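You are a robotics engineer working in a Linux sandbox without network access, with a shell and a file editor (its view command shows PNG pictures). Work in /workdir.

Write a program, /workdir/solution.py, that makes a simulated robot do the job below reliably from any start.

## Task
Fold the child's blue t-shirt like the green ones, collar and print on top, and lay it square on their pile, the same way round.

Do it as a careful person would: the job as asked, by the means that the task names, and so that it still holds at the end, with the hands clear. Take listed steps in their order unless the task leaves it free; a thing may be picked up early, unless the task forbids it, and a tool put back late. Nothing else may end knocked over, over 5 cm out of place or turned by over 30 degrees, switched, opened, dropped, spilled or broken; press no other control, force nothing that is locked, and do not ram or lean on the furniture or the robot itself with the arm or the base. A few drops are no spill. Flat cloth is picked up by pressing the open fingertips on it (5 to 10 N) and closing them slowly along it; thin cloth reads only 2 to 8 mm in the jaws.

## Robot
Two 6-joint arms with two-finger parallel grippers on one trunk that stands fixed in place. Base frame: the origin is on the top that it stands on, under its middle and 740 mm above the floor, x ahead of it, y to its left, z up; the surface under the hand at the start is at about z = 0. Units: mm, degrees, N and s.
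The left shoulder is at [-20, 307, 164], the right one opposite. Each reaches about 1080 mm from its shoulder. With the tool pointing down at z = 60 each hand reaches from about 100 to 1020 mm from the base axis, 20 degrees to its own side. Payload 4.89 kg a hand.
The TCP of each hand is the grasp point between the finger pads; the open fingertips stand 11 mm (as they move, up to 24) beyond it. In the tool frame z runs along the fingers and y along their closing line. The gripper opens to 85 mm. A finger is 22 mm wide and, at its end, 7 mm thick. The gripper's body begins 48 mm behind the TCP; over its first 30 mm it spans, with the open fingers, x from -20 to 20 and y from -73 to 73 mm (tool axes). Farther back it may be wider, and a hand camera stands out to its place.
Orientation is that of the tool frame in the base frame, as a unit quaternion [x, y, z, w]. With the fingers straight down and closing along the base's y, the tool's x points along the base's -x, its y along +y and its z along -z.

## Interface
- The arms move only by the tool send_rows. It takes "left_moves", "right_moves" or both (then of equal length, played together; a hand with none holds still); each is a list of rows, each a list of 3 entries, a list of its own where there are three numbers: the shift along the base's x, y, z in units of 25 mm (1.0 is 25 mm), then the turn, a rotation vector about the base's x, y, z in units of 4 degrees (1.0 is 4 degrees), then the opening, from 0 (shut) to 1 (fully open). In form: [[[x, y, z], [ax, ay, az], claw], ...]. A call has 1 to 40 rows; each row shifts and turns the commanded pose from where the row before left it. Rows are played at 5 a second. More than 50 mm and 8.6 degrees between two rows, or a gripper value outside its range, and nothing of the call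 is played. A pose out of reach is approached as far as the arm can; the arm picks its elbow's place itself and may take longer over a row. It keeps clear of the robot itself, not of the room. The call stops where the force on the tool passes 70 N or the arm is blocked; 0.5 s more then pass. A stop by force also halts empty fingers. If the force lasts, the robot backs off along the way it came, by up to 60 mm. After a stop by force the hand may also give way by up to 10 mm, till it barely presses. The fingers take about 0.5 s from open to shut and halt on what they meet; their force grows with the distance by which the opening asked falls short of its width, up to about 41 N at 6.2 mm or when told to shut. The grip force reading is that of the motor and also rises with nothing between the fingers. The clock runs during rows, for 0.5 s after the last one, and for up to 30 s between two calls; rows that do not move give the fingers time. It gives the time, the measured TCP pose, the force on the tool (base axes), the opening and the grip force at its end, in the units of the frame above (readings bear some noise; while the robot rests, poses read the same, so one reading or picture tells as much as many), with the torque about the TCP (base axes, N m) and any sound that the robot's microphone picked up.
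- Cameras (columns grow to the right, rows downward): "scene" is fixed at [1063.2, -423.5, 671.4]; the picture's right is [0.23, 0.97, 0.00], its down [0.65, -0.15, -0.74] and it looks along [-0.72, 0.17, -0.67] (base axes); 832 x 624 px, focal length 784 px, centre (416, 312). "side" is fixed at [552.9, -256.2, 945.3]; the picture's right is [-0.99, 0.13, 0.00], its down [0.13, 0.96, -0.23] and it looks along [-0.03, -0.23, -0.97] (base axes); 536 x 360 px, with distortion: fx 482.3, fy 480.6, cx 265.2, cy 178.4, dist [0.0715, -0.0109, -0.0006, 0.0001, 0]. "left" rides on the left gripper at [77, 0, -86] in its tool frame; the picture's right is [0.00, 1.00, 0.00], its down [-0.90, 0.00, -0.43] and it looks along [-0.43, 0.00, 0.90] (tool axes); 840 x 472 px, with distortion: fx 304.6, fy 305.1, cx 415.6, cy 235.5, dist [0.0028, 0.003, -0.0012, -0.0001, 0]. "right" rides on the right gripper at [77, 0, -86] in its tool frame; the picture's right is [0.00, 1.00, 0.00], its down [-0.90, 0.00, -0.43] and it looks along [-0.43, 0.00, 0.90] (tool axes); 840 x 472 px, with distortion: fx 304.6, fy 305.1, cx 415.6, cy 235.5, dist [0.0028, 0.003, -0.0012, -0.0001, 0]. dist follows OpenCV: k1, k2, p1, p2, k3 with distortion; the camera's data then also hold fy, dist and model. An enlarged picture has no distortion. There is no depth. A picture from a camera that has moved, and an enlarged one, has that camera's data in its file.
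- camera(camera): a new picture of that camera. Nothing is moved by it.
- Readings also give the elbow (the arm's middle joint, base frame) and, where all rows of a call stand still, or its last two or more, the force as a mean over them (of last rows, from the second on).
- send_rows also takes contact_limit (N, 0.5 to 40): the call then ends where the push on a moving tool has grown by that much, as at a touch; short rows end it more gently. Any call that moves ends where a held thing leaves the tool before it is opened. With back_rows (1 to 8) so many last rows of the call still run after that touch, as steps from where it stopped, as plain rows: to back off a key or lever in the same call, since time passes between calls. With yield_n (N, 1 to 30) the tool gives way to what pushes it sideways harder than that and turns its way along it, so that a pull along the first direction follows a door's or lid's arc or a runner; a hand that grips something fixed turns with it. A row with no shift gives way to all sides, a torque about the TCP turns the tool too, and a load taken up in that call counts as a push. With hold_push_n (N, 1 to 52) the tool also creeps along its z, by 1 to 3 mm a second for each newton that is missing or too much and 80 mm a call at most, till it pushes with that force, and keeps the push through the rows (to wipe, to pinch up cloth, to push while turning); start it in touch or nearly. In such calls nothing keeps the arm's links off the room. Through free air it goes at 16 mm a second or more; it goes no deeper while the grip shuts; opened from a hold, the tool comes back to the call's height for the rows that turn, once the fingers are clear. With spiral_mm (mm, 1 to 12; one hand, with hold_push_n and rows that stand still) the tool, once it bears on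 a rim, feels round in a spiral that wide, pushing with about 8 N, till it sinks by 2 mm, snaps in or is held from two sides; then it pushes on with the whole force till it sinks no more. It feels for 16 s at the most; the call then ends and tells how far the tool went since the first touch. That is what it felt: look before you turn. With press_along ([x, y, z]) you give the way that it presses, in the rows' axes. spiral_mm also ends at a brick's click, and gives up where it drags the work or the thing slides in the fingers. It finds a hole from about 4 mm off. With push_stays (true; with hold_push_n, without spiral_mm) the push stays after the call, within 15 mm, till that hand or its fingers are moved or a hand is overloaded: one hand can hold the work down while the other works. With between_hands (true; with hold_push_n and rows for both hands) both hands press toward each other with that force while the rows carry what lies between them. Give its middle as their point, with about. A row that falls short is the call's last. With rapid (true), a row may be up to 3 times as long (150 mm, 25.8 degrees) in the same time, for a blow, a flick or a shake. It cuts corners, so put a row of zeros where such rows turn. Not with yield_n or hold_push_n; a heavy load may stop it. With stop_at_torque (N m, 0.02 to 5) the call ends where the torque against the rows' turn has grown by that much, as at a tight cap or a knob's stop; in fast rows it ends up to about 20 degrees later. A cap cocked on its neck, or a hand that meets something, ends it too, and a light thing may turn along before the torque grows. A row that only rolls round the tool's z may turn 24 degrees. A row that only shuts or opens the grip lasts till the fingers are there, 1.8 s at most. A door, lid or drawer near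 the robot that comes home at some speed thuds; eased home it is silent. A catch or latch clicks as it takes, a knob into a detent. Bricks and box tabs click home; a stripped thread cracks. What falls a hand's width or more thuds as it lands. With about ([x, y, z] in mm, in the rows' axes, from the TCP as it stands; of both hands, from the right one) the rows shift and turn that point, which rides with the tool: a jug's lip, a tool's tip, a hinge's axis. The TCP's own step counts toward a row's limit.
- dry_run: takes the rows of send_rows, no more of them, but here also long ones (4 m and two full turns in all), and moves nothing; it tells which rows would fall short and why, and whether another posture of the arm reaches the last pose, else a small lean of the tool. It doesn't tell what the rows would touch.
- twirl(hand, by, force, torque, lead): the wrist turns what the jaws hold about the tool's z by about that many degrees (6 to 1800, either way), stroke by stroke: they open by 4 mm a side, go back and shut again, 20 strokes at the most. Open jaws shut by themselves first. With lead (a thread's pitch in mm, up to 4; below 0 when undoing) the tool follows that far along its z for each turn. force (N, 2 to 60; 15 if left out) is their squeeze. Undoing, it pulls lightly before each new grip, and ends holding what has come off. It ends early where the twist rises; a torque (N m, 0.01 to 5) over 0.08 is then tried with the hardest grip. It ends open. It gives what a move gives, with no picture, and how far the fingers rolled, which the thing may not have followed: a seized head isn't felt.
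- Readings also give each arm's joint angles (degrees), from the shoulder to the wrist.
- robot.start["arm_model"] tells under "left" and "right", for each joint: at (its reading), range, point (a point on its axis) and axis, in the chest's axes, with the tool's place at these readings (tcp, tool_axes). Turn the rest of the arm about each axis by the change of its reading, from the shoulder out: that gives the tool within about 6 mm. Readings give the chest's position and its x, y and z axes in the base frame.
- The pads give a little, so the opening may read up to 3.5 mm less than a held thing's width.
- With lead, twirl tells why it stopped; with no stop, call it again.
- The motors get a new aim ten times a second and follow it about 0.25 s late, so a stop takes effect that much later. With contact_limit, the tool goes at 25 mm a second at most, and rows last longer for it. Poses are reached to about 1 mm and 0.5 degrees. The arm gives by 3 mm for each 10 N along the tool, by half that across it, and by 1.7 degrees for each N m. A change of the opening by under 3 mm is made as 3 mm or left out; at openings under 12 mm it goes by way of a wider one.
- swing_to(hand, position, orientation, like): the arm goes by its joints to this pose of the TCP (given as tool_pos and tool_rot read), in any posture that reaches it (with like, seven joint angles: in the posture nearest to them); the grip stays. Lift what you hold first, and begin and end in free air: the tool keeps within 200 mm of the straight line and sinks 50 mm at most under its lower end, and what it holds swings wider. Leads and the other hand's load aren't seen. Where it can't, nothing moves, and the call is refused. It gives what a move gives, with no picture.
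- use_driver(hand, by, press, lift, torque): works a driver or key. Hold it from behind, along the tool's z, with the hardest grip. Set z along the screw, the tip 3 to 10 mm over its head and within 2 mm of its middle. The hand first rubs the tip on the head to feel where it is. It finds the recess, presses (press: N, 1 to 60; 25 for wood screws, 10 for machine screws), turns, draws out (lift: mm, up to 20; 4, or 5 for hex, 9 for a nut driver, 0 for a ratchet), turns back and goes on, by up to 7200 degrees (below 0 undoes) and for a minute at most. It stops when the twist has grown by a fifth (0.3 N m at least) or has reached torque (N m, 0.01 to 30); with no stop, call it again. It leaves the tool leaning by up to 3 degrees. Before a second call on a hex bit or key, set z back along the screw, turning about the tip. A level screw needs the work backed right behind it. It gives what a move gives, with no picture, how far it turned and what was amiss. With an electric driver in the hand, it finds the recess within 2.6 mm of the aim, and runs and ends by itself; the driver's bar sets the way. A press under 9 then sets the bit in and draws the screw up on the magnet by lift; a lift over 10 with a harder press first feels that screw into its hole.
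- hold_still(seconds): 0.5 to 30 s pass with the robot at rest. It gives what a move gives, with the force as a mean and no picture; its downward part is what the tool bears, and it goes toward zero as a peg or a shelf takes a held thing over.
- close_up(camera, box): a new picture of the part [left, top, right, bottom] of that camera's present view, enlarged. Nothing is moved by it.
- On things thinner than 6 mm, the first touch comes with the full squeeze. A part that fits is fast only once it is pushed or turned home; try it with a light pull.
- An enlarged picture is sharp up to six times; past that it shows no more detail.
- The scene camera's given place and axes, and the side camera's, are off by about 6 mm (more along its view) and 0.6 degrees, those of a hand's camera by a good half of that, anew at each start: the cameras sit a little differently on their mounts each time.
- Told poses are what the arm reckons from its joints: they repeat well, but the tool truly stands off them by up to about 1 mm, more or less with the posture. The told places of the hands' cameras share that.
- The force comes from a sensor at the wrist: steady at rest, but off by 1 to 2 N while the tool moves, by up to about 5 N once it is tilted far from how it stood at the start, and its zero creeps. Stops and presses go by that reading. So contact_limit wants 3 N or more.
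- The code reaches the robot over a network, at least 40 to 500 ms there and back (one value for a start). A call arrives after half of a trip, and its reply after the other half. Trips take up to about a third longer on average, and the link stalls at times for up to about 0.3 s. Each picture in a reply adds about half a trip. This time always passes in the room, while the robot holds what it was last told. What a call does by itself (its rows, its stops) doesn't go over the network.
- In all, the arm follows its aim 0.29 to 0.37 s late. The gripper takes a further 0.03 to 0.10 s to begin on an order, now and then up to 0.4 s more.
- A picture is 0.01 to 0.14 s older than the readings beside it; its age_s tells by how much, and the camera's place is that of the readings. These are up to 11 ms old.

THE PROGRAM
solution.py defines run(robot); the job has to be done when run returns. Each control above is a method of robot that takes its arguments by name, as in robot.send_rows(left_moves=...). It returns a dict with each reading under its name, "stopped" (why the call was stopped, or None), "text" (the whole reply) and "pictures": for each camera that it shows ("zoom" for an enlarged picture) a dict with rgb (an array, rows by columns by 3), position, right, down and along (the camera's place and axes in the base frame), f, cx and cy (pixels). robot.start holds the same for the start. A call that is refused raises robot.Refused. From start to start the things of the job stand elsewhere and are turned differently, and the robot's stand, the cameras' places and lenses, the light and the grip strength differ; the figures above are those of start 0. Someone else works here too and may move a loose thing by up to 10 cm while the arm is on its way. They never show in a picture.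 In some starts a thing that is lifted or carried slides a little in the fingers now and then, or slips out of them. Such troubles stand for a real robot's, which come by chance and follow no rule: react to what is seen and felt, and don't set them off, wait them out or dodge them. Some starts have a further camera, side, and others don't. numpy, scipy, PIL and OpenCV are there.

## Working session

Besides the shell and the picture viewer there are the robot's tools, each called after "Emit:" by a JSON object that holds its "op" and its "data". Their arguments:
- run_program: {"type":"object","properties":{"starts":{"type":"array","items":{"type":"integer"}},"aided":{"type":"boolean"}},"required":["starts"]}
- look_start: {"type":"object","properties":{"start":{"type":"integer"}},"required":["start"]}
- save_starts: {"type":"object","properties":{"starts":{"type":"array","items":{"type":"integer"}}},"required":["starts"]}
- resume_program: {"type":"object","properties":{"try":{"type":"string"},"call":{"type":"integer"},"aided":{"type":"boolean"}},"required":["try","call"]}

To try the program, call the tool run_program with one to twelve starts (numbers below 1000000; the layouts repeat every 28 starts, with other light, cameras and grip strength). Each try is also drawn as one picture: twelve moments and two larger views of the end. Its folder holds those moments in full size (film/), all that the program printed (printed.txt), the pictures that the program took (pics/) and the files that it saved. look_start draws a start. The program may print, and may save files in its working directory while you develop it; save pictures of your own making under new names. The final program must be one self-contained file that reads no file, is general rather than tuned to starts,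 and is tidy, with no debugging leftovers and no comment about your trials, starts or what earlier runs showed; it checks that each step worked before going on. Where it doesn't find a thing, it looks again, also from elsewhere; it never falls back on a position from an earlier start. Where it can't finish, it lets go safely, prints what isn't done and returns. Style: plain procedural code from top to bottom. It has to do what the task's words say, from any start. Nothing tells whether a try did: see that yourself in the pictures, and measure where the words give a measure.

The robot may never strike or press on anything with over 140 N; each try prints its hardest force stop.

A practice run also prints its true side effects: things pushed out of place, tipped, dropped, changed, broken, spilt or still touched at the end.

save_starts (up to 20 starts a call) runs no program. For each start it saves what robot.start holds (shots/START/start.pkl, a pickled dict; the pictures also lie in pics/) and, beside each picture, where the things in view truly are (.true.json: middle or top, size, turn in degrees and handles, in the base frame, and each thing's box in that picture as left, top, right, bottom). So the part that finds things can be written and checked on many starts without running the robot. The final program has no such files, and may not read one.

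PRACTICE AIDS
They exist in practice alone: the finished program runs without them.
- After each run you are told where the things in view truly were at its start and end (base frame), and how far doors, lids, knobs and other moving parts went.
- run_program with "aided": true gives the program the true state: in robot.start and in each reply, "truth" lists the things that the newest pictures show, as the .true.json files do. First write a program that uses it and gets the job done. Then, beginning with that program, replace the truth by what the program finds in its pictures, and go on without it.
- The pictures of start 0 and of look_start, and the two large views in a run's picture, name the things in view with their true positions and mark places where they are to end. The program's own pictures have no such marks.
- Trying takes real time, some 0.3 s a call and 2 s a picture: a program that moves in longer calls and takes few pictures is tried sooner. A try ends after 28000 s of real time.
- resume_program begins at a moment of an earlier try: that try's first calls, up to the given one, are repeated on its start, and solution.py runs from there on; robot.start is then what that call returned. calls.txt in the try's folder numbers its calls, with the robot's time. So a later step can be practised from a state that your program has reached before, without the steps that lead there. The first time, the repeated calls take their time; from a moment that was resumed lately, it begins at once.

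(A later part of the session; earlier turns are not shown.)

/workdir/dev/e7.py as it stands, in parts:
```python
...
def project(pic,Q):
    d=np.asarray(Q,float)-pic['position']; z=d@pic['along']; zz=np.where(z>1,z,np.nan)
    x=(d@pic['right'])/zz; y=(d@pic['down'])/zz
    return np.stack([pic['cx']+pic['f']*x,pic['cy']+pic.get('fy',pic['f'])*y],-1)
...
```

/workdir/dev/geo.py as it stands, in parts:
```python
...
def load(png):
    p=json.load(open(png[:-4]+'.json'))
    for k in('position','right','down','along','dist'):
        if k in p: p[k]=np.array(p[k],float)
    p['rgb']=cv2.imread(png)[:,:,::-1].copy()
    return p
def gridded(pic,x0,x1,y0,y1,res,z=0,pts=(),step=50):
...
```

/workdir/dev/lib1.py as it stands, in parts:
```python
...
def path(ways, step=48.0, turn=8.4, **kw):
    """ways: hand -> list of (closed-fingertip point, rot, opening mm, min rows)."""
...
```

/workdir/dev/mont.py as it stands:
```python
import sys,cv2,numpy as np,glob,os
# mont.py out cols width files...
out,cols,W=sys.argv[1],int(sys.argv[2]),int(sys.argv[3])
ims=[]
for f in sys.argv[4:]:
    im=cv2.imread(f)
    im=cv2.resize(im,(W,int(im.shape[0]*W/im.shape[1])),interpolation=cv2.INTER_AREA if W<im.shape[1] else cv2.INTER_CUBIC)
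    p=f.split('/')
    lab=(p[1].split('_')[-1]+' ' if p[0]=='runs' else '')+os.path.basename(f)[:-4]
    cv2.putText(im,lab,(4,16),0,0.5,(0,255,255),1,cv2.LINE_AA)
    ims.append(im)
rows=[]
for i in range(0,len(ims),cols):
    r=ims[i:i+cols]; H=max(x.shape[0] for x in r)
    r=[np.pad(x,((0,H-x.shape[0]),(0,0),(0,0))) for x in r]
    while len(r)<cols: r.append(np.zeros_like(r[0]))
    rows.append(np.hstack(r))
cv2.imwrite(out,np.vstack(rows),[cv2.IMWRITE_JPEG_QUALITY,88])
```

View /workdir/tmp/m.jpg

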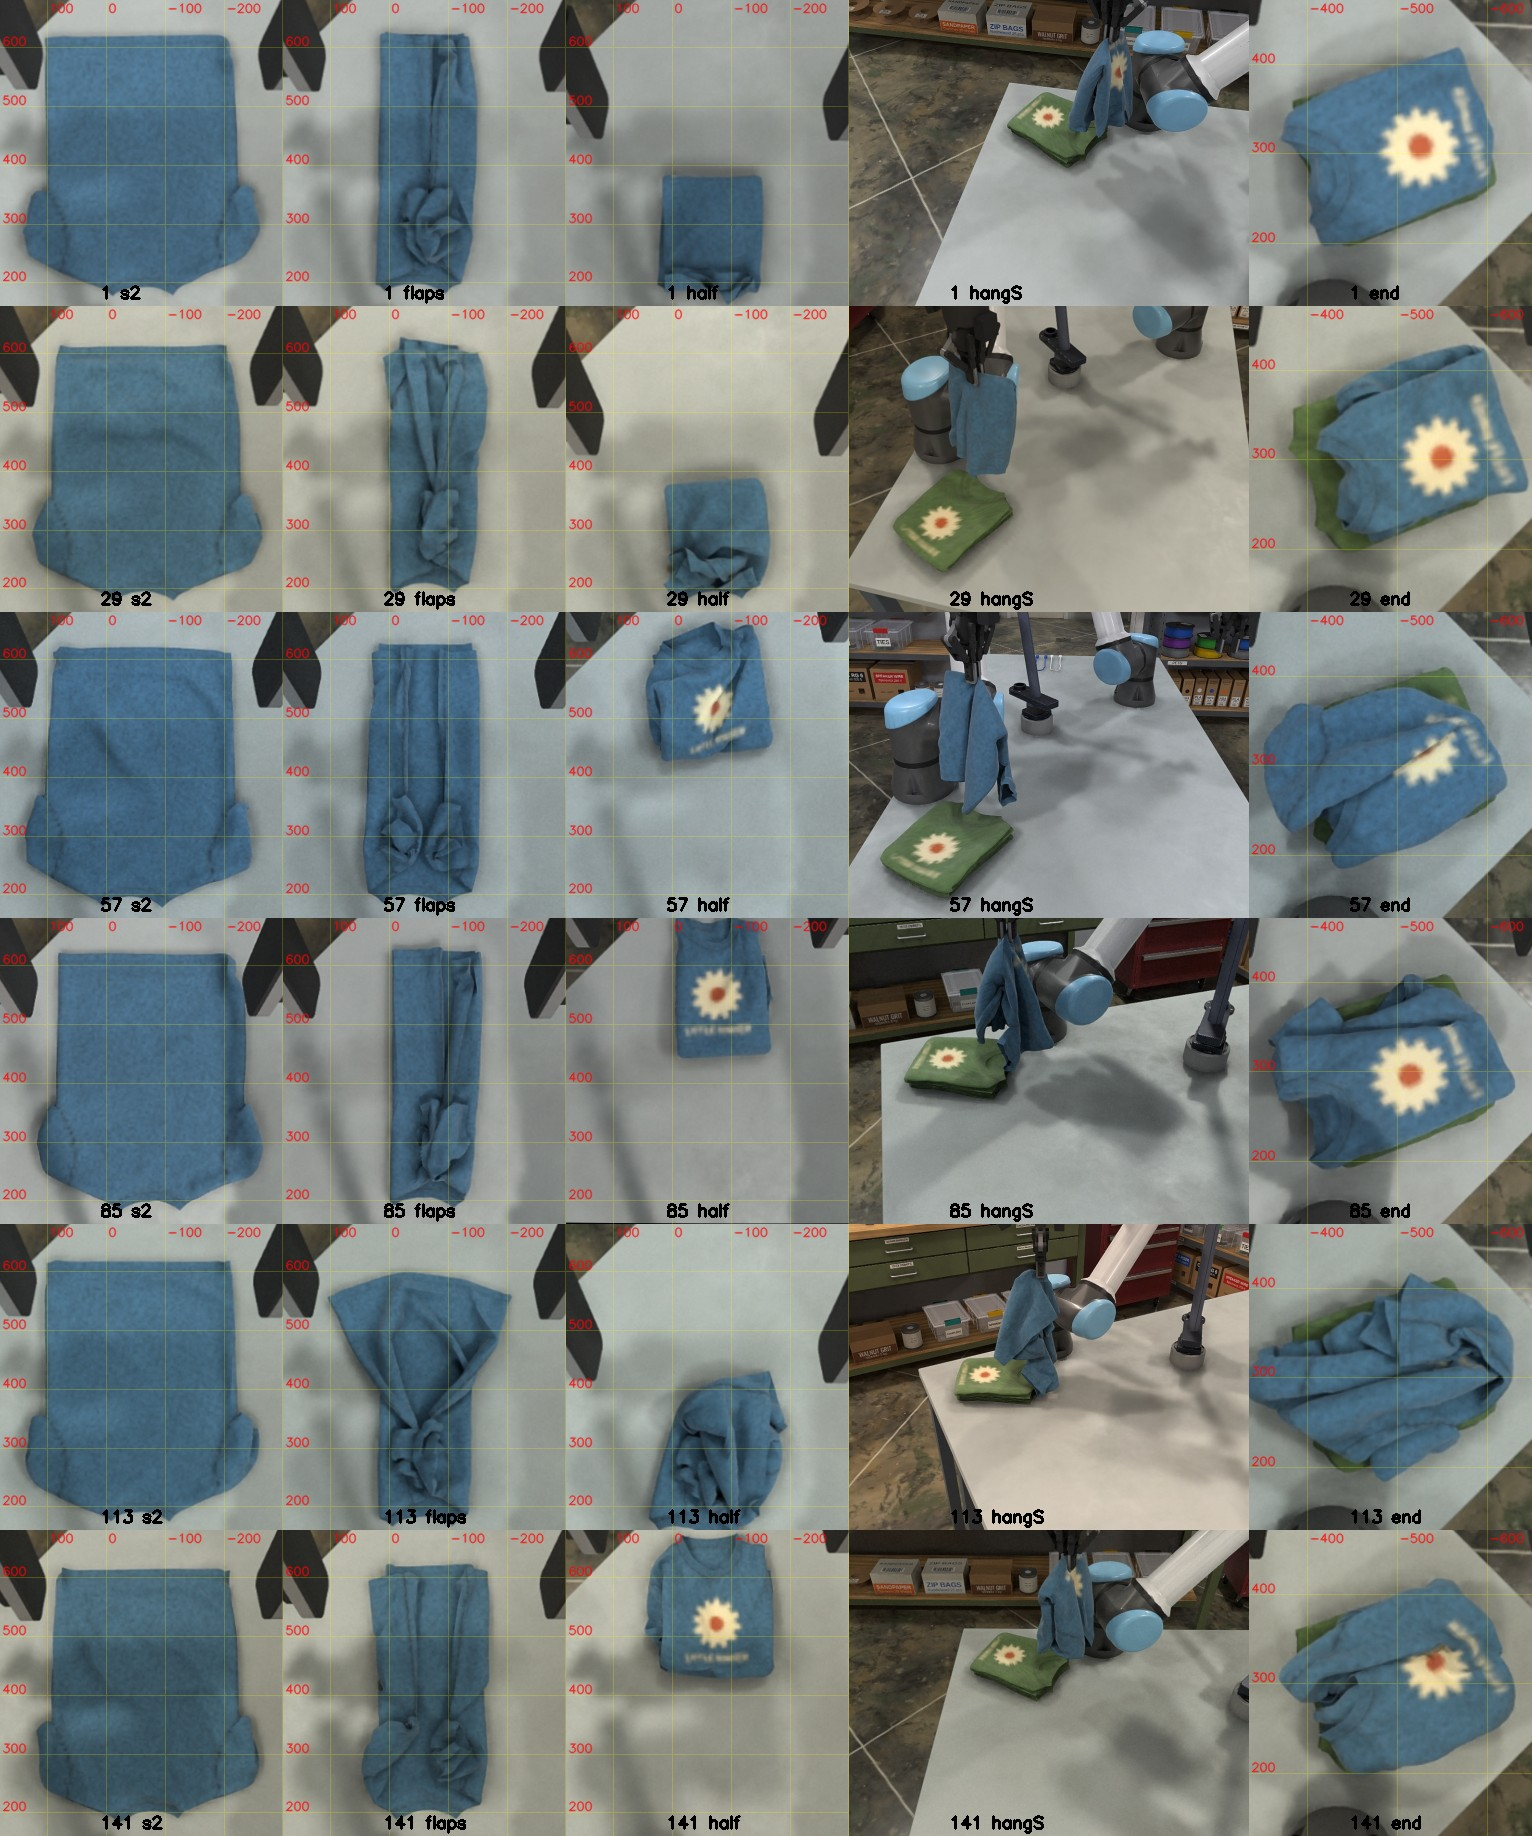

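```bash
cd /workdir; ls runs/010_start1/film | tr '\n' ' '; python - <<'E'
import pickle,cv2,glob,numpy as np
ims=[]
for s in (1,29):
    r=[]
    for f in sorted(glob.glob(f'runs/010_start{s}/v_*.pkl'))[-3:]:
        p=pickle.load(open(f,'rb')); im=p['rgb'][:,:,::-1]
        import sys; sys.path.insert(0,'dev'); from geo import project
        u,v=project(p,[302,-490,60] if 'end' in f else [300,-400,180]); R=150 if im.shape[1]==832 else 110
        M=np.array([[300/R,0,300-u*300/R],[0,300/R,300-v*300/R]]); r.append(cv2.warpAffine(im,M,(600,600),flags=cv2.INTER_CUBIC))
    ims.append(np.hstack(r))
cv2.imwrite('tmp/m.jpg',np.vstack(ims))
E
cut -c1-150 runs/010_start1/log.txt | sed -n '1,200p' | grep -v "^   OFF"
```

```text
00_0s.png 01_12s.png 02_25s.png 03_36s.png 04_50s.png 05_66s.png 06_85s.png 07_98s.png 08_112s.png 09_129s.png 10_138s.png 11_139s.png variant 0
  t=2.1 real 2 l [392.6, -138.1, 203.5] w48.3 F[-0.1, -0.6, -0.7] r [597.9, -340.5, 203.5] w48.0 F[0.3, -0.5, -0.4] 
  t=4.0 real 6 l [413.2, -218.3, 25.7] w48.3 F[0.0, -0.2, 0.0] r [598.7, -341.1, 26.6] w48.0 F[-0.4, -0.6, 3.3] 
  t=5.4 real 13 l [413.4, -218.9, 21.1] w48.6 F[-0.6, -0.3, 8.2] r [599.0, -341.1, 25.6] w48.3 F[-0.2, -0.5, 5.7] 
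  t=8.1 real 31 l [413.4, -218.5, 24.2] w3.8 F[-1.6, 2.5, 9.8] r [599.2, -340.8, 28.6] w4.8 F[0.0, 0.2, 4.0] 
  t=11.6 real 37 l [558.8, 130.4, 361.8] w3.8 F[-0.7, -3.3, -0.5] r [558.8, -248.7, 363.9] w4.8 F[0.6, 2.2, -0.9] 
  t=13.0 real 15 l [559.4, 137.4, 361.4] w3.8 F[-0.3, -4.1, -0.6] r [558.9, -254.7, 364.3] w4.8 F[-0.1, 3.9, -0.4] stopped in row 2 (right hand): the 
  t=16.6 real 44 l [260.5, 134.3, 37.0] w3.8 F[0.3, -3.4, -0.2] r [259.8, -252.3, 35.5] w4.8 F[0.4, 2.7, 0.3] 
  t=18.3 real 15 l [259.7, 135.6, 126.3] w44.8 F[-0.7, -0.2, -0.5] r [259.3, -253.1, 125.0] w44.8 F[-0.5, 0.1, -0.6] 
  t=21.3 real 7 l [399.5, 329.5, 285.0] w41.9 F[-0.2, -0.4, -0.3] r [439.8, -60.2, 401.1] w85.1 F[-0.5, -0.8, -1.1] 
   T s1 [[522, 75, 12], [501, -211, 3], [261, -262, 3], [303, 151, 1], [367, -58, 6]] 0.63 33.0
hem [524.5  74.5] [ 503.5 -222.5]
  t=24.6 real 3 l [511.4, 57.5, 155.1] w25.9 F[-0.6, -0.3, -0.3] r [493.3, -204.0, 152.8] w25.9 F[0.0, -0.5, -1.0] 
  t=26.9 real 10 l [512.0, 56.0, 28.7] w25.9 F[-0.2, -0.5, 0.0] r [493.4, -204.0, 27.0] w25.9 F[0.5, -0.2, 1.1] 
  t=28.3 real 10 l [512.1, 56.0, 26.3] w25.9 F[-1.6, 0.8, 8.3] r [493.8, -203.8, 25.9] w26.2 F[-1.2, -0.3, 6.0] 
  t=30.0 real 15 l [511.9, 55.9, 26.7] w3.5 F[0.2, -1.1, 6.3] r [493.9, -203.4, 26.1] w3.2 F[0.1, 0.6, 6.2] 
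  t=34.6 real 88 l [198.7, 66.1, 473.2] w3.2 F[0.1, -0.4, -0.9] r [199.5, -185.4, 473.3] w3.2 F[0.7, -0.1, -1.4] 
  t=36.2 real 34 l [199.2, 79.1, 472.9] w3.2 F[-0.1, -2.6, -0.8] r [200.3, -196.6, 473.6] w3.2 F[-0.2, 2.4, -1.6] stopped in row 3 (right hand): the f
  t=41.4 real 100 l [599.8, 75.3, 32.3] w3.2 F[-0.4, -1.6, 0.0] r [599.2, -194.7, 32.2] w3.2 F[-1.1, 1.4, 0.0] 
  t=43.1 real 12 l [599.7, 75.5, 123.2] w30.1 F[-0.1, -0.4, 0.0] r [598.5, -194.4, 122.7] w30.4 F[-0.5, 0.3, -1.3] 
  t=45.6 real 3 l [399.1, 329.4, 284.8] w38.4 F[0.0, -0.7, -0.8] r [458.7, -60.9, 402.0] w85.1 F[-0.4, -0.8, -0.4] 
   T s2 [[613, 108, 2], [602, -200, 6], [318, -234, 1], [299, 109, 1], [193, -62, 2]] 0.93 29.0
edge [592. 100.] [286.75 139.5 ] -59.75
  t=49.7 real 4 l [592.3, 86.0, 164.6] w26.2 F[-0.7, -0.3, -0.5] r [285.7, 123.9, 164.3] w25.6 F[-0.4, -0.1, -0.1] 
  t=51.5 real 5 l [592.0, 95.6, 30.5] w26.2 F[0.4, 0.6, -0.1] r [286.1, 134.3, 30.1] w25.6 F[-0.6, -0.4, 1.1] 
  t=52.8 real 10 l [592.3, 95.8, 27.9] w26.2 F[-1.0, 0.6, 7.4] r [285.9, 134.5, 27.2] w25.6 F[-2.0, -1.1, 3.3] 
  t=54.2 real 10 l [592.3, 95.8, 27.9] w26.2 F[-1.0, 0.6, 7.3] r [286.0, 134.8, 27.0] w25.9 F[-1.7, -1.4, 6.2] 
  t=60.7 real 55 l [592.3, 96.2, 28.1] w1.9 F[-1.6, 0.9, 7.1] r [286.2, 134.7, 27.0] w3.2 F[-0.2, -0.4, 6.8] 
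  t=64.5 real 31 l [591.1, -54.7, 30.4] w1.9 F[-1.3, -2.1, -0.9] r [286.5, -73.5, 39.8] w3.2 F[1.8, 0.3, 1.1] 
  t=65.8 real 11 l [590.6, -77.8, 56.7] w25.9 F[-0.6, -1.9, -1.2] r [285.9, -92.9, 61.6] w25.9 F[1.2, 0.4, -2.0] 
  t=67.8 real 5 l [590.9, -59.6, 115.5] w25.9 F[-0.2, -0.7, -0.8] r [285.9, -75.3, 119.6] w25.9 F[0.5, -0.2, -1.0] 
  t=70.7 real 4 l [400.5, 249.8, 224.2] w25.9 F[0.1, -0.6, -0.6] r [400.2, -250.3, 223.9] w25.9 F[0.2, 0.3, -0.8] 
edge [ 590.5 -209. ] [ 297.42647059 -257.57352941] -59.75
  t=73.9 real 4 l [297.5, -243.7, 164.2] w25.9 F[0.0, 0.1, -0.8] r [591.7, -194.8, 164.1] w25.9 F[-0.2, 0.1, -0.9] 
  t=75.7 real 6 l [298.3, -253.5, 30.8] w25.9 F[-0.4, -1.3, 0.0] r [591.3, -205.0, 30.3] w25.9 F[0.6, 0.3, 0.1] 
  t=77.0 real 12 l [298.9, -254.1, 26.3] w26.2 F[0.1, 0.2, 8.0] r [591.6, -205.2, 27.0] w26.2 F[-1.0, 0.4, 8.9] 
  t=79.0 real 21 l [299.1, -254.5, 26.5] w1.9 F[0.3, -0.4, 7.9] r [591.9, -205.4, 26.3] w1.9 F[-0.7, -0.4, 5.2] 
  t=82.7 real 35 l [297.0, -41.7, 33.2] w1.9 F[1.0, -0.1, 7.2] r [589.9, -73.9, 31.1] w1.9 F[-1.3, -1.9, 3.2] 
  t=85.3 real 22 l [297.0, -18.7, 109.3] w25.9 F[-0.1, 1.7, -0.5] r [589.4, -51.4, 109.4] w25.9 F[-1.0, -1.2, 2.4] 
  t=87.4 real 4 l [296.4, -37.3, 167.8] w25.9 F[0.2, -0.5, -0.5] r [590.3, -70.5, 168.5] w25.9 F[0.3, 0.1, -0.6] 
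  t=91.7 real 4 l [399.3, 330.1, 283.3] w40.6 F[-0.2, -1.0, -0.2] r [459.8, -59.8, 401.3] w84.8 F[-0.5, -0.6, -0.6] 
   T flaps [[615, -63, 16], [596, -105, 20], [308, -99, 28], [292, -31, 9], [198, -44, 2]] 0.47 43.0
ends 621.25 194.5
  t=95.1 real 3 l [607.3, 28.3, 152.5] w25.0 F[-0.3, 0.0, -0.3] r [605.7, -146.6, 153.2] w25.9 F[-0.7, 0.0, 0.2] 
  t=96.7 real 4 l [607.2, 7.4, 30.7] w25.0 F[0.0, 0.0, -0.5] r [605.8, -127.1, 30.7] w25.9 F[0.2, 0.1, 0.2] 
  t=98.0 real 9 l [607.9, 7.9, 26.5] w25.3 F[-0.3, 0.7, 9.1] r [606.3, -126.7, 25.4] w26.2 F[-0.8, -0.3, 4.0] 
  t=99.8 real 19 l [607.9, 7.7, 27.3] w1.9 F[-0.2, 0.0, 8.0] r [606.7, -126.5, 26.5] w3.2 F[-0.1, 1.1, 5.6] 
  t=104.5 real 40 l [218.0, 7.7, 45.1] w1.9 F[0.3, -0.1, 0.0] r [218.4, -126.8, 45.0] w3.2 F[0.1, 0.6, 0.7] 
  t=106.2 real 14 l [218.1, 11.9, 134.5] w25.9 F[-0.1, 0.0, -0.6] r [218.2, -131.9, 134.9] w26.2 F[0.9, 0.2, -0.5] 
  t=108.8 real 5 l [399.2, 330.4, 283.0] w38.7 F[-0.2, -0.2, -0.1] r [375.7, -60.6, 400.8] w85.1 F[-0.5, -1.1, -0.4] 
   T half [[203, -58, 49], [172, -103, 6], [297, -96, 26], [287, -32, 8], [196, -42, 2]] 0.23 49.0
fold 377.5
turn 110.0 -90.0
  t=112.4 real 3 r [363.0, -59.9, 153.5] w35.8 F[0.0, -0.1, -0.1] 
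  t=114.0 real 6 r [363.2, -59.8, 33.3] w36.5 F[-0.8, 0.3, 6.1] 
  t=115.3 real 12 r [363.0, -60.0, 32.9] w36.5 F[-0.3, 0.4, 7.3] 
  t=122.0 real 74 r [363.2, -60.1, 33.6] w5.1 F[0.9, 0.3, 4.8] 
  t=124.9 real 35 r [213.0, -59.9, 333.3] w5.1 F[-0.4, 0.1, -0.8] 
  t=129.0 real 44 r [260.9, -377.4, 333.4] w4.8 F[0.3, -0.3, -1.0] 
   T hangS [[245, -413, 77], [308, -376, 95], [297, -372, 221], [222, -373, 191], [248, -341, 108]] 0.1 323.0
  t=134.4 real 40 r [340.4, -596.2, 81.2] w4.5 F[-0.1, 0.2, -0.7] 
  t=136.1 real 11 r [345.0, -609.6, 167.7] w36.5 F[0.5, 0.5, -1.4] 
  t=138.0 real 2 r [391.9, -490.2, 351.4] w85.1 F[-1.1, -0.8, -0.8] 
   T end [[251, -430, 43], [322, -387, 49], [346, -486, 50], [269, -488, 80], [275, -403, 50]] 0.23 89.0
   T endS [[251, -430, 43], [322, -387, 49], [346, -486, 50], [269, -488, 80], [275, -403, 50]] 0.23 89.0
```

View /workdir/tmp/m.jpg

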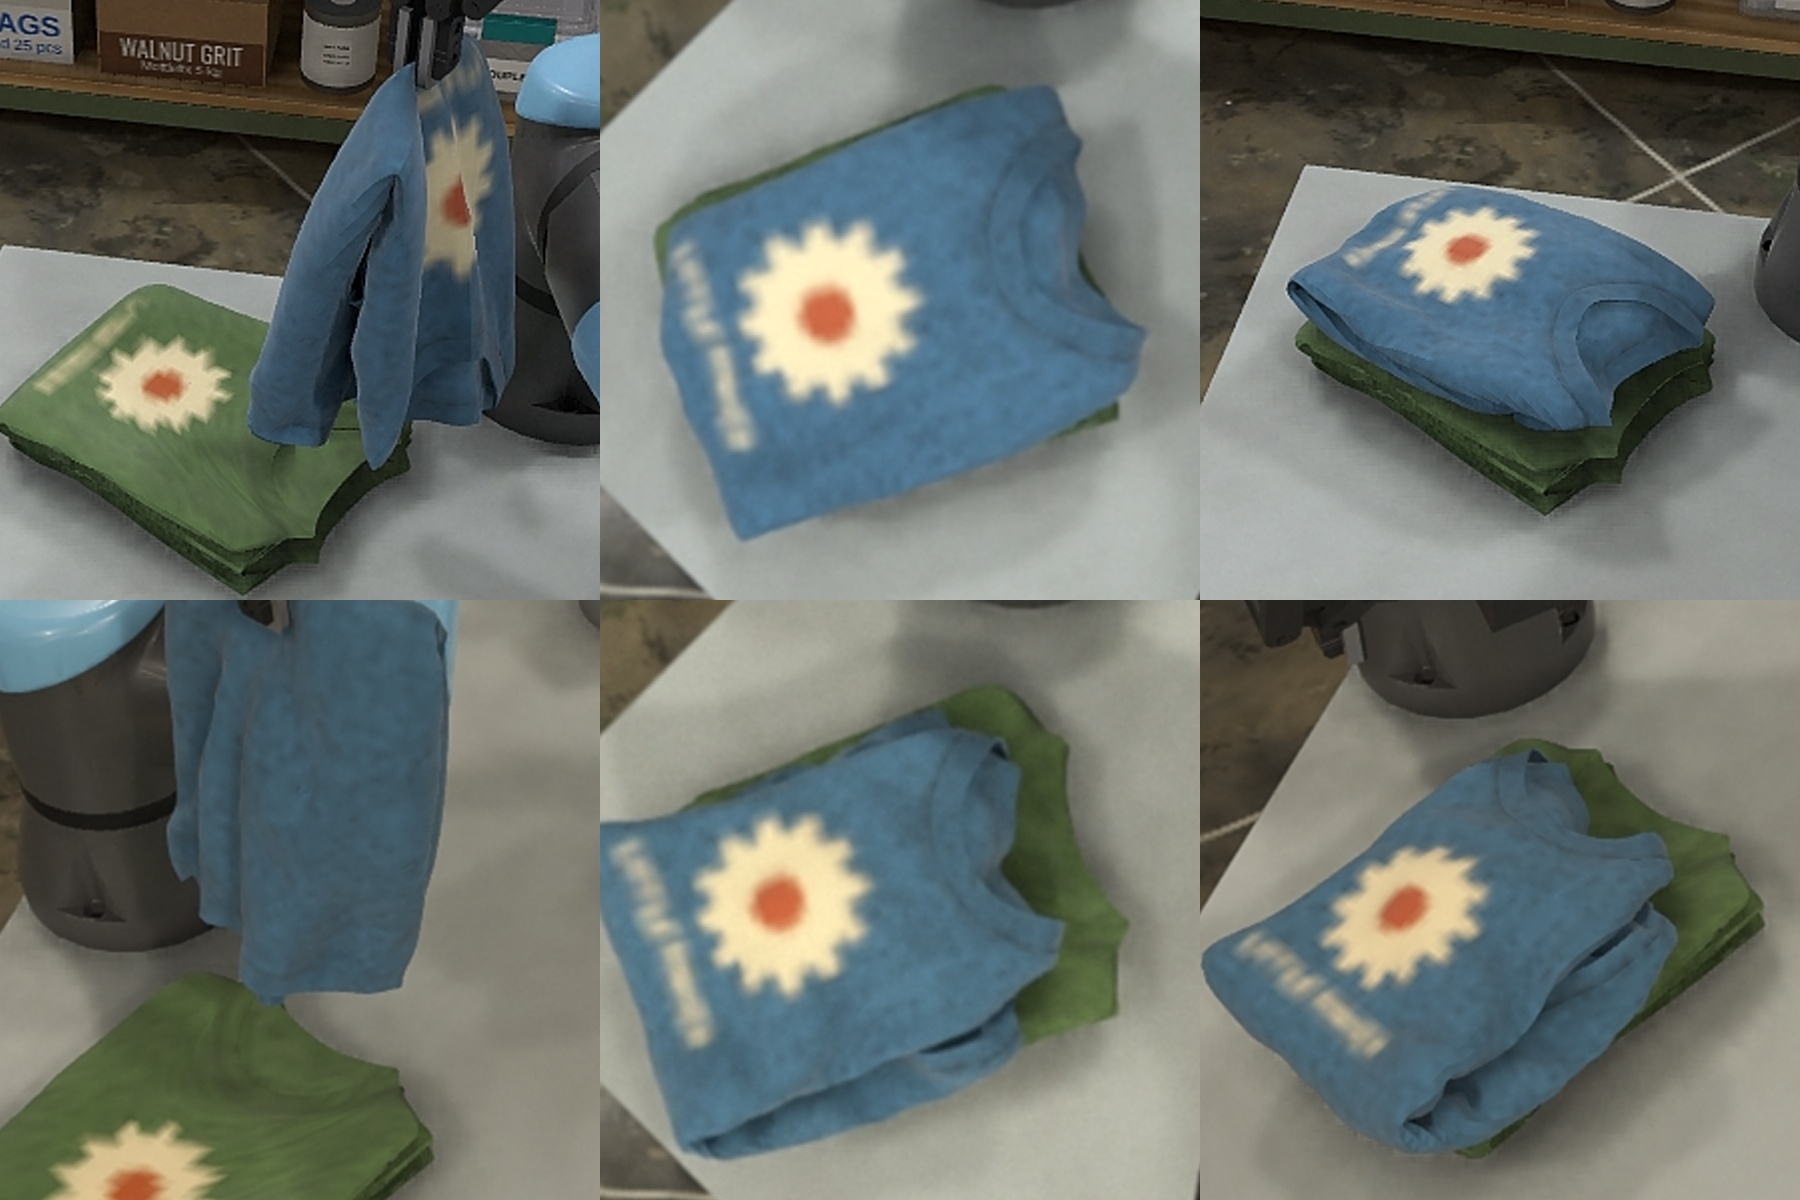

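```bash
cd /workdir; python - <<'E'
import pickle,cv2,glob,numpy as np,sys
sys.path.insert(0,'dev'); from geo import project
ims=[]
for s in (57,85,141):
    r=[]
    F=sorted(glob.glob(f'runs/010_start{s}/v_*.pkl'))
    for f,c in zip(F[-5:-2]+F[-1:],([420,-60,10],[540,-60,10],[260,-380,190],[302,-490,60])):
        p=pickle.load(open(f,'rb')); im=p['rgb'][:,:,::-1]
        u,v=project(p,c); R=150 if im.shape[1]==832 else 150 if 'flaps' in f else 110
        M=np.array([[225/R,0,225-u*225/R],[0,225/R,225-v*225/R]]); r.append(cv2.warpAffine(im,M,(450,450),flags=cv2.INTER_CUBIC))
    ims.append(np.hstack(r))
cv2.imwrite('tmp/m.jpg',np.vstack(ims))
E
for s in 57 85 141; do echo $s; grep -A12 "^fold" runs/010_start$s/log.txt | cut -c1-110; done; grep -B1 "OFF left [25][0-9][0-9]\|OFF left 5\|OFF right 49" runs/010_*/log.txt | cut -c1-190
```

```text
57
fold 434.5
turn 110.0 -90.0
  t=137.2 real 3 r [448.5, -58.5, 153.9] w36.0 F[-0.1, -0.6, -0.3] 
  t=139.1 real 6 r [448.7, -58.8, 32.5] w36.0 F[-0.2, -1.0, 1.1] 
  t=140.7 real 12 r [448.5, -58.8, 29.9] w36.0 F[-0.1, -0.7, 2.8] 
  t=142.3 real 14 r [449.0, -58.7, 28.6] w36.3 F[0.4, -0.8, 6.0] 
  t=148.9 real 70 r [448.6, -58.8, 29.9] w7.6 F[-0.4, -1.5, 5.4] 
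  t=152.4 real 46 r [597.6, -57.7, 333.7] w4.0 F[-0.2, -0.7, -0.7] 
  t=156.8 real 51 r [260.5, -378.3, 333.8] w3.6 F[-0.5, -0.4, -0.4] 
   T hangS [[231, -392, 110], [290, -444, 60], [313, -356, 70], [190, -393, 226], [232, -379, 106]] 0.13 321.0
  t=162.9 real 35 r [340.0, -596.3, 82.0] w3.6 F[0.2, 0.8, 0.4] 
  t=164.9 real 10 r [345.0, -610.6, 167.8] w37.0 F[0.7, 0.8, -0.8] 
  t=166.9 real 2 r [391.5, -489.9, 351.8] w85.1 F[-0.1, 0.9, -0.5] 
85
fold 448.0
turn 110.0 -90.0
  t=129.7 real 4 r [457.4, -76.3, 153.7] w50.8 F[0.4, -0.4, -0.3] 
  t=132.2 real 5 r [445.8, -76.1, 38.2] w50.8 F[0.3, 0.1, -2.5] 
  t=133.8 real 11 r [445.0, -76.1, 30.8] w52.0 F[-1.5, 1.0, 1.6] 
  t=135.3 real 11 r [445.2, -76.5, 28.2] w52.9 F[-1.2, 0.7, 1.3] 
  t=137.4 real 15 r [444.7, -76.6, 24.2] w53.6 F[-1.6, -0.6, 1.5] 
  t=144.2 real 57 r [444.1, -76.1, 27.6] w8.1 F[1.1, -0.2, 2.1] 
  t=147.7 real 51 r [608.9, -76.3, 332.7] w6.9 F[0.2, -0.5, -1.0] 
  t=152.0 real 50 r [262.0, -376.7, 333.0] w6.9 F[0.1, 0.4, -1.3] 
   T hangS [[283, -384, 131], [315, -425, 104], [326, -353, 77], [232, -402, 174], [233, -366, 98]] 0.12 327.0
  t=158.0 real 33 r [343.1, -600.6, 79.5] w6.4 F[0.6, 1.0, 3.0] 
  t=160.2 real 10 r [348.8, -617.2, 164.7] w49.9 F[0.9, 0.6, 1.0] 
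141
fold 431.5
turn 110.0 -90.0
  t=134.2 real 3 r [453.1, -66.6, 154.4] w71.1 F[0.2, 0.2, -0.1] 
  t=135.8 real 5 r [450.1, -66.8, 27.0] w71.1 F[0.3, 0.5, 0.2] 
  t=138.0 real 15 r [449.8, -66.6, 22.7] w70.8 F[-1.8, -0.9, 8.3] 
  t=140.3 real 19 r [449.6, -66.7, 29.1] w6.7 F[0.9, 0.8, 2.5] 
  t=143.6 real 29 r [603.2, -66.9, 333.9] w6.4 F[-0.1, 0.2, -0.3] 
  t=147.8 real 41 r [260.7, -377.3, 333.6] w5.9 F[0.5, 0.1, -0.9] 
   T hangS [[227, -373, 155], [331, -393, 124], [303, -401, 149], [192, -420, 188], [250, -352, 117]] 0.11 346
  t=153.2 real 53 r [336.0, -584.5, 83.1] w5.9 F[-0.3, -0.1, 0.8] 
  t=155.2 real 21 r [340.0, -593.6, 171.1] w70.8 F[-0.1, 0.0, 0.6] 
  t=157.1 real 5 r [391.8, -489.2, 351.9] w84.8 F[-0.3, -0.8, 0.3] 
   T end [[247, -460, 52], [342, -447, 43], [322, -445, 55], [243, -534, 42], [269, -406, 49]] 0.25 96.0
runs/010_start1/log.txt-  t=65.8 real 11 l [590.6, -77.8, 56.7] w25.9 F[-0.6, -1.9, -1.2] r [285.9, -92.9, 61.6] w25.9 F[1.2, 0.4, -2.0] 
runs/010_start1/log.txt:   OFF left 53
runs/010_start1/log.txt:   OFF right 49
--
runs/010_start113/log.txt-  t=69.2 real 2 l [403.4, -9.8, 167.7] w26.3 F[-0.6, -1.2, 0.0] 
runs/010_start113/log.txt:   OFF left 209
runs/010_start113/log.txt-  t=70.1 real 1 l [403.0, -9.9, 167.7] w26.3 F[-0.5, -0.9, -0.6] 
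runs/010_start113/log.txt:   OFF left 254
--
runs/010_start113/log.txt-  t=76.5 real 1 l [403.1, -10.2, 144.8] w0.0 F[-0.9, -0.8, 0.2] 
runs/010_start113/log.txt:   OFF left 221
--
runs/010_start113/log.txt-  t=79.1 real 1 l [403.2, -9.9, 234.5] w25.9 F[-0.3, -1.8, -0.6] 
runs/010_start113/log.txt:   OFF left 50
```

View /workdir/tmp/m.jpg

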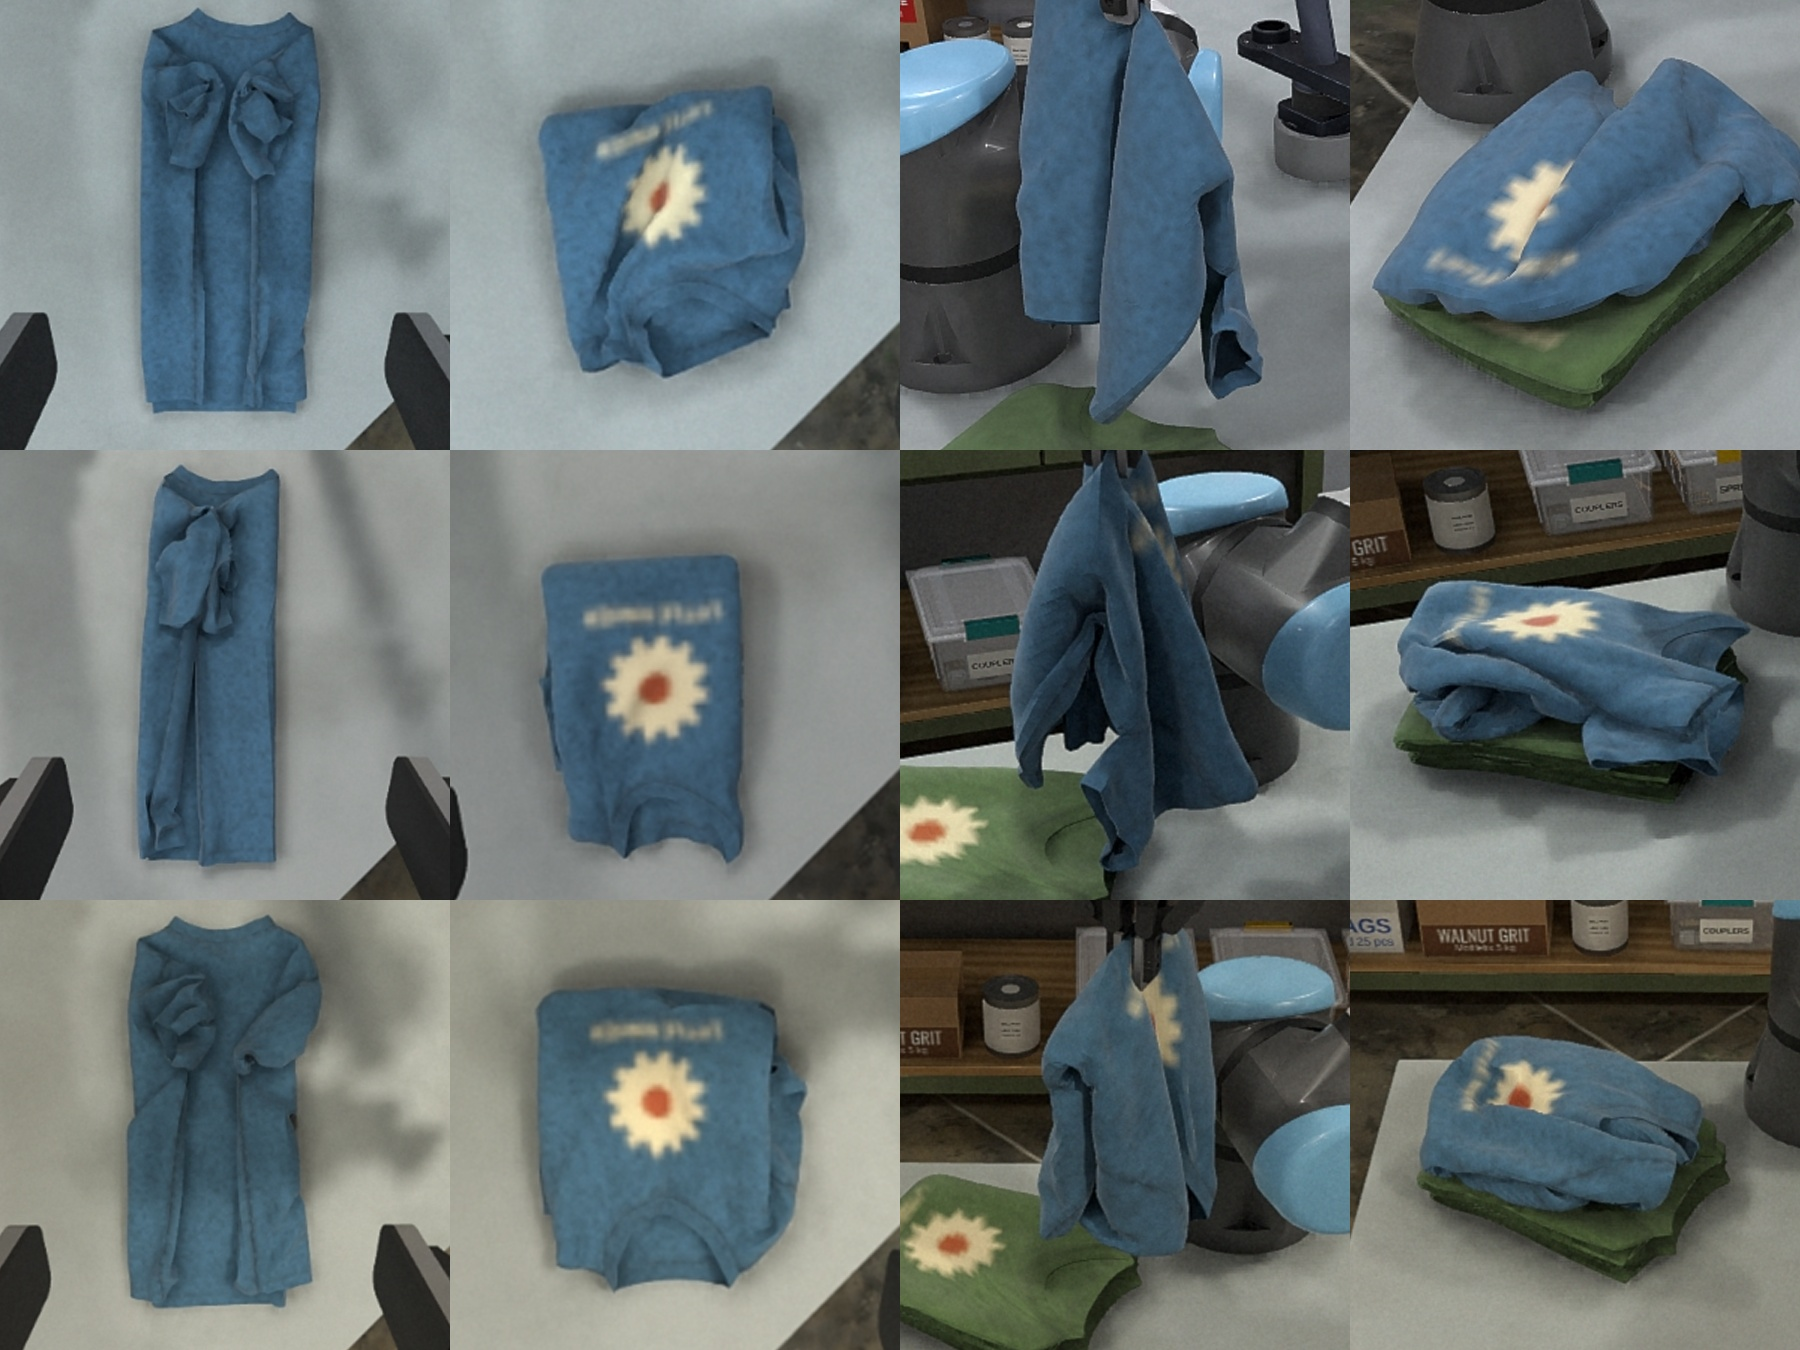

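```bash
cd /workdir; python - <<'E'
import pickle,cv2,glob,numpy as np,sys
sys.path.insert(0,'dev'); from geo import *
r=[]
for s in (1,57,85,141):
    p=pickle.load(open(glob.glob(f'runs/010_start{s}/v_01*')[0],'rb'))
    im=gridded(p,170,420,-280,160,0.5,5,step=50); r.append(cv2.convertScaleAbs(im,alpha=1.5))
cv2.imwrite('tmp/m.jpg',np.vstack([np.hstack(r[:2]),np.hstack(r[2:])]))
E
python dev/mont.py tmp/m2.jpg 3 600 runs/010_start57/film/0[3-8]*.png
```

```text
(no output)
```

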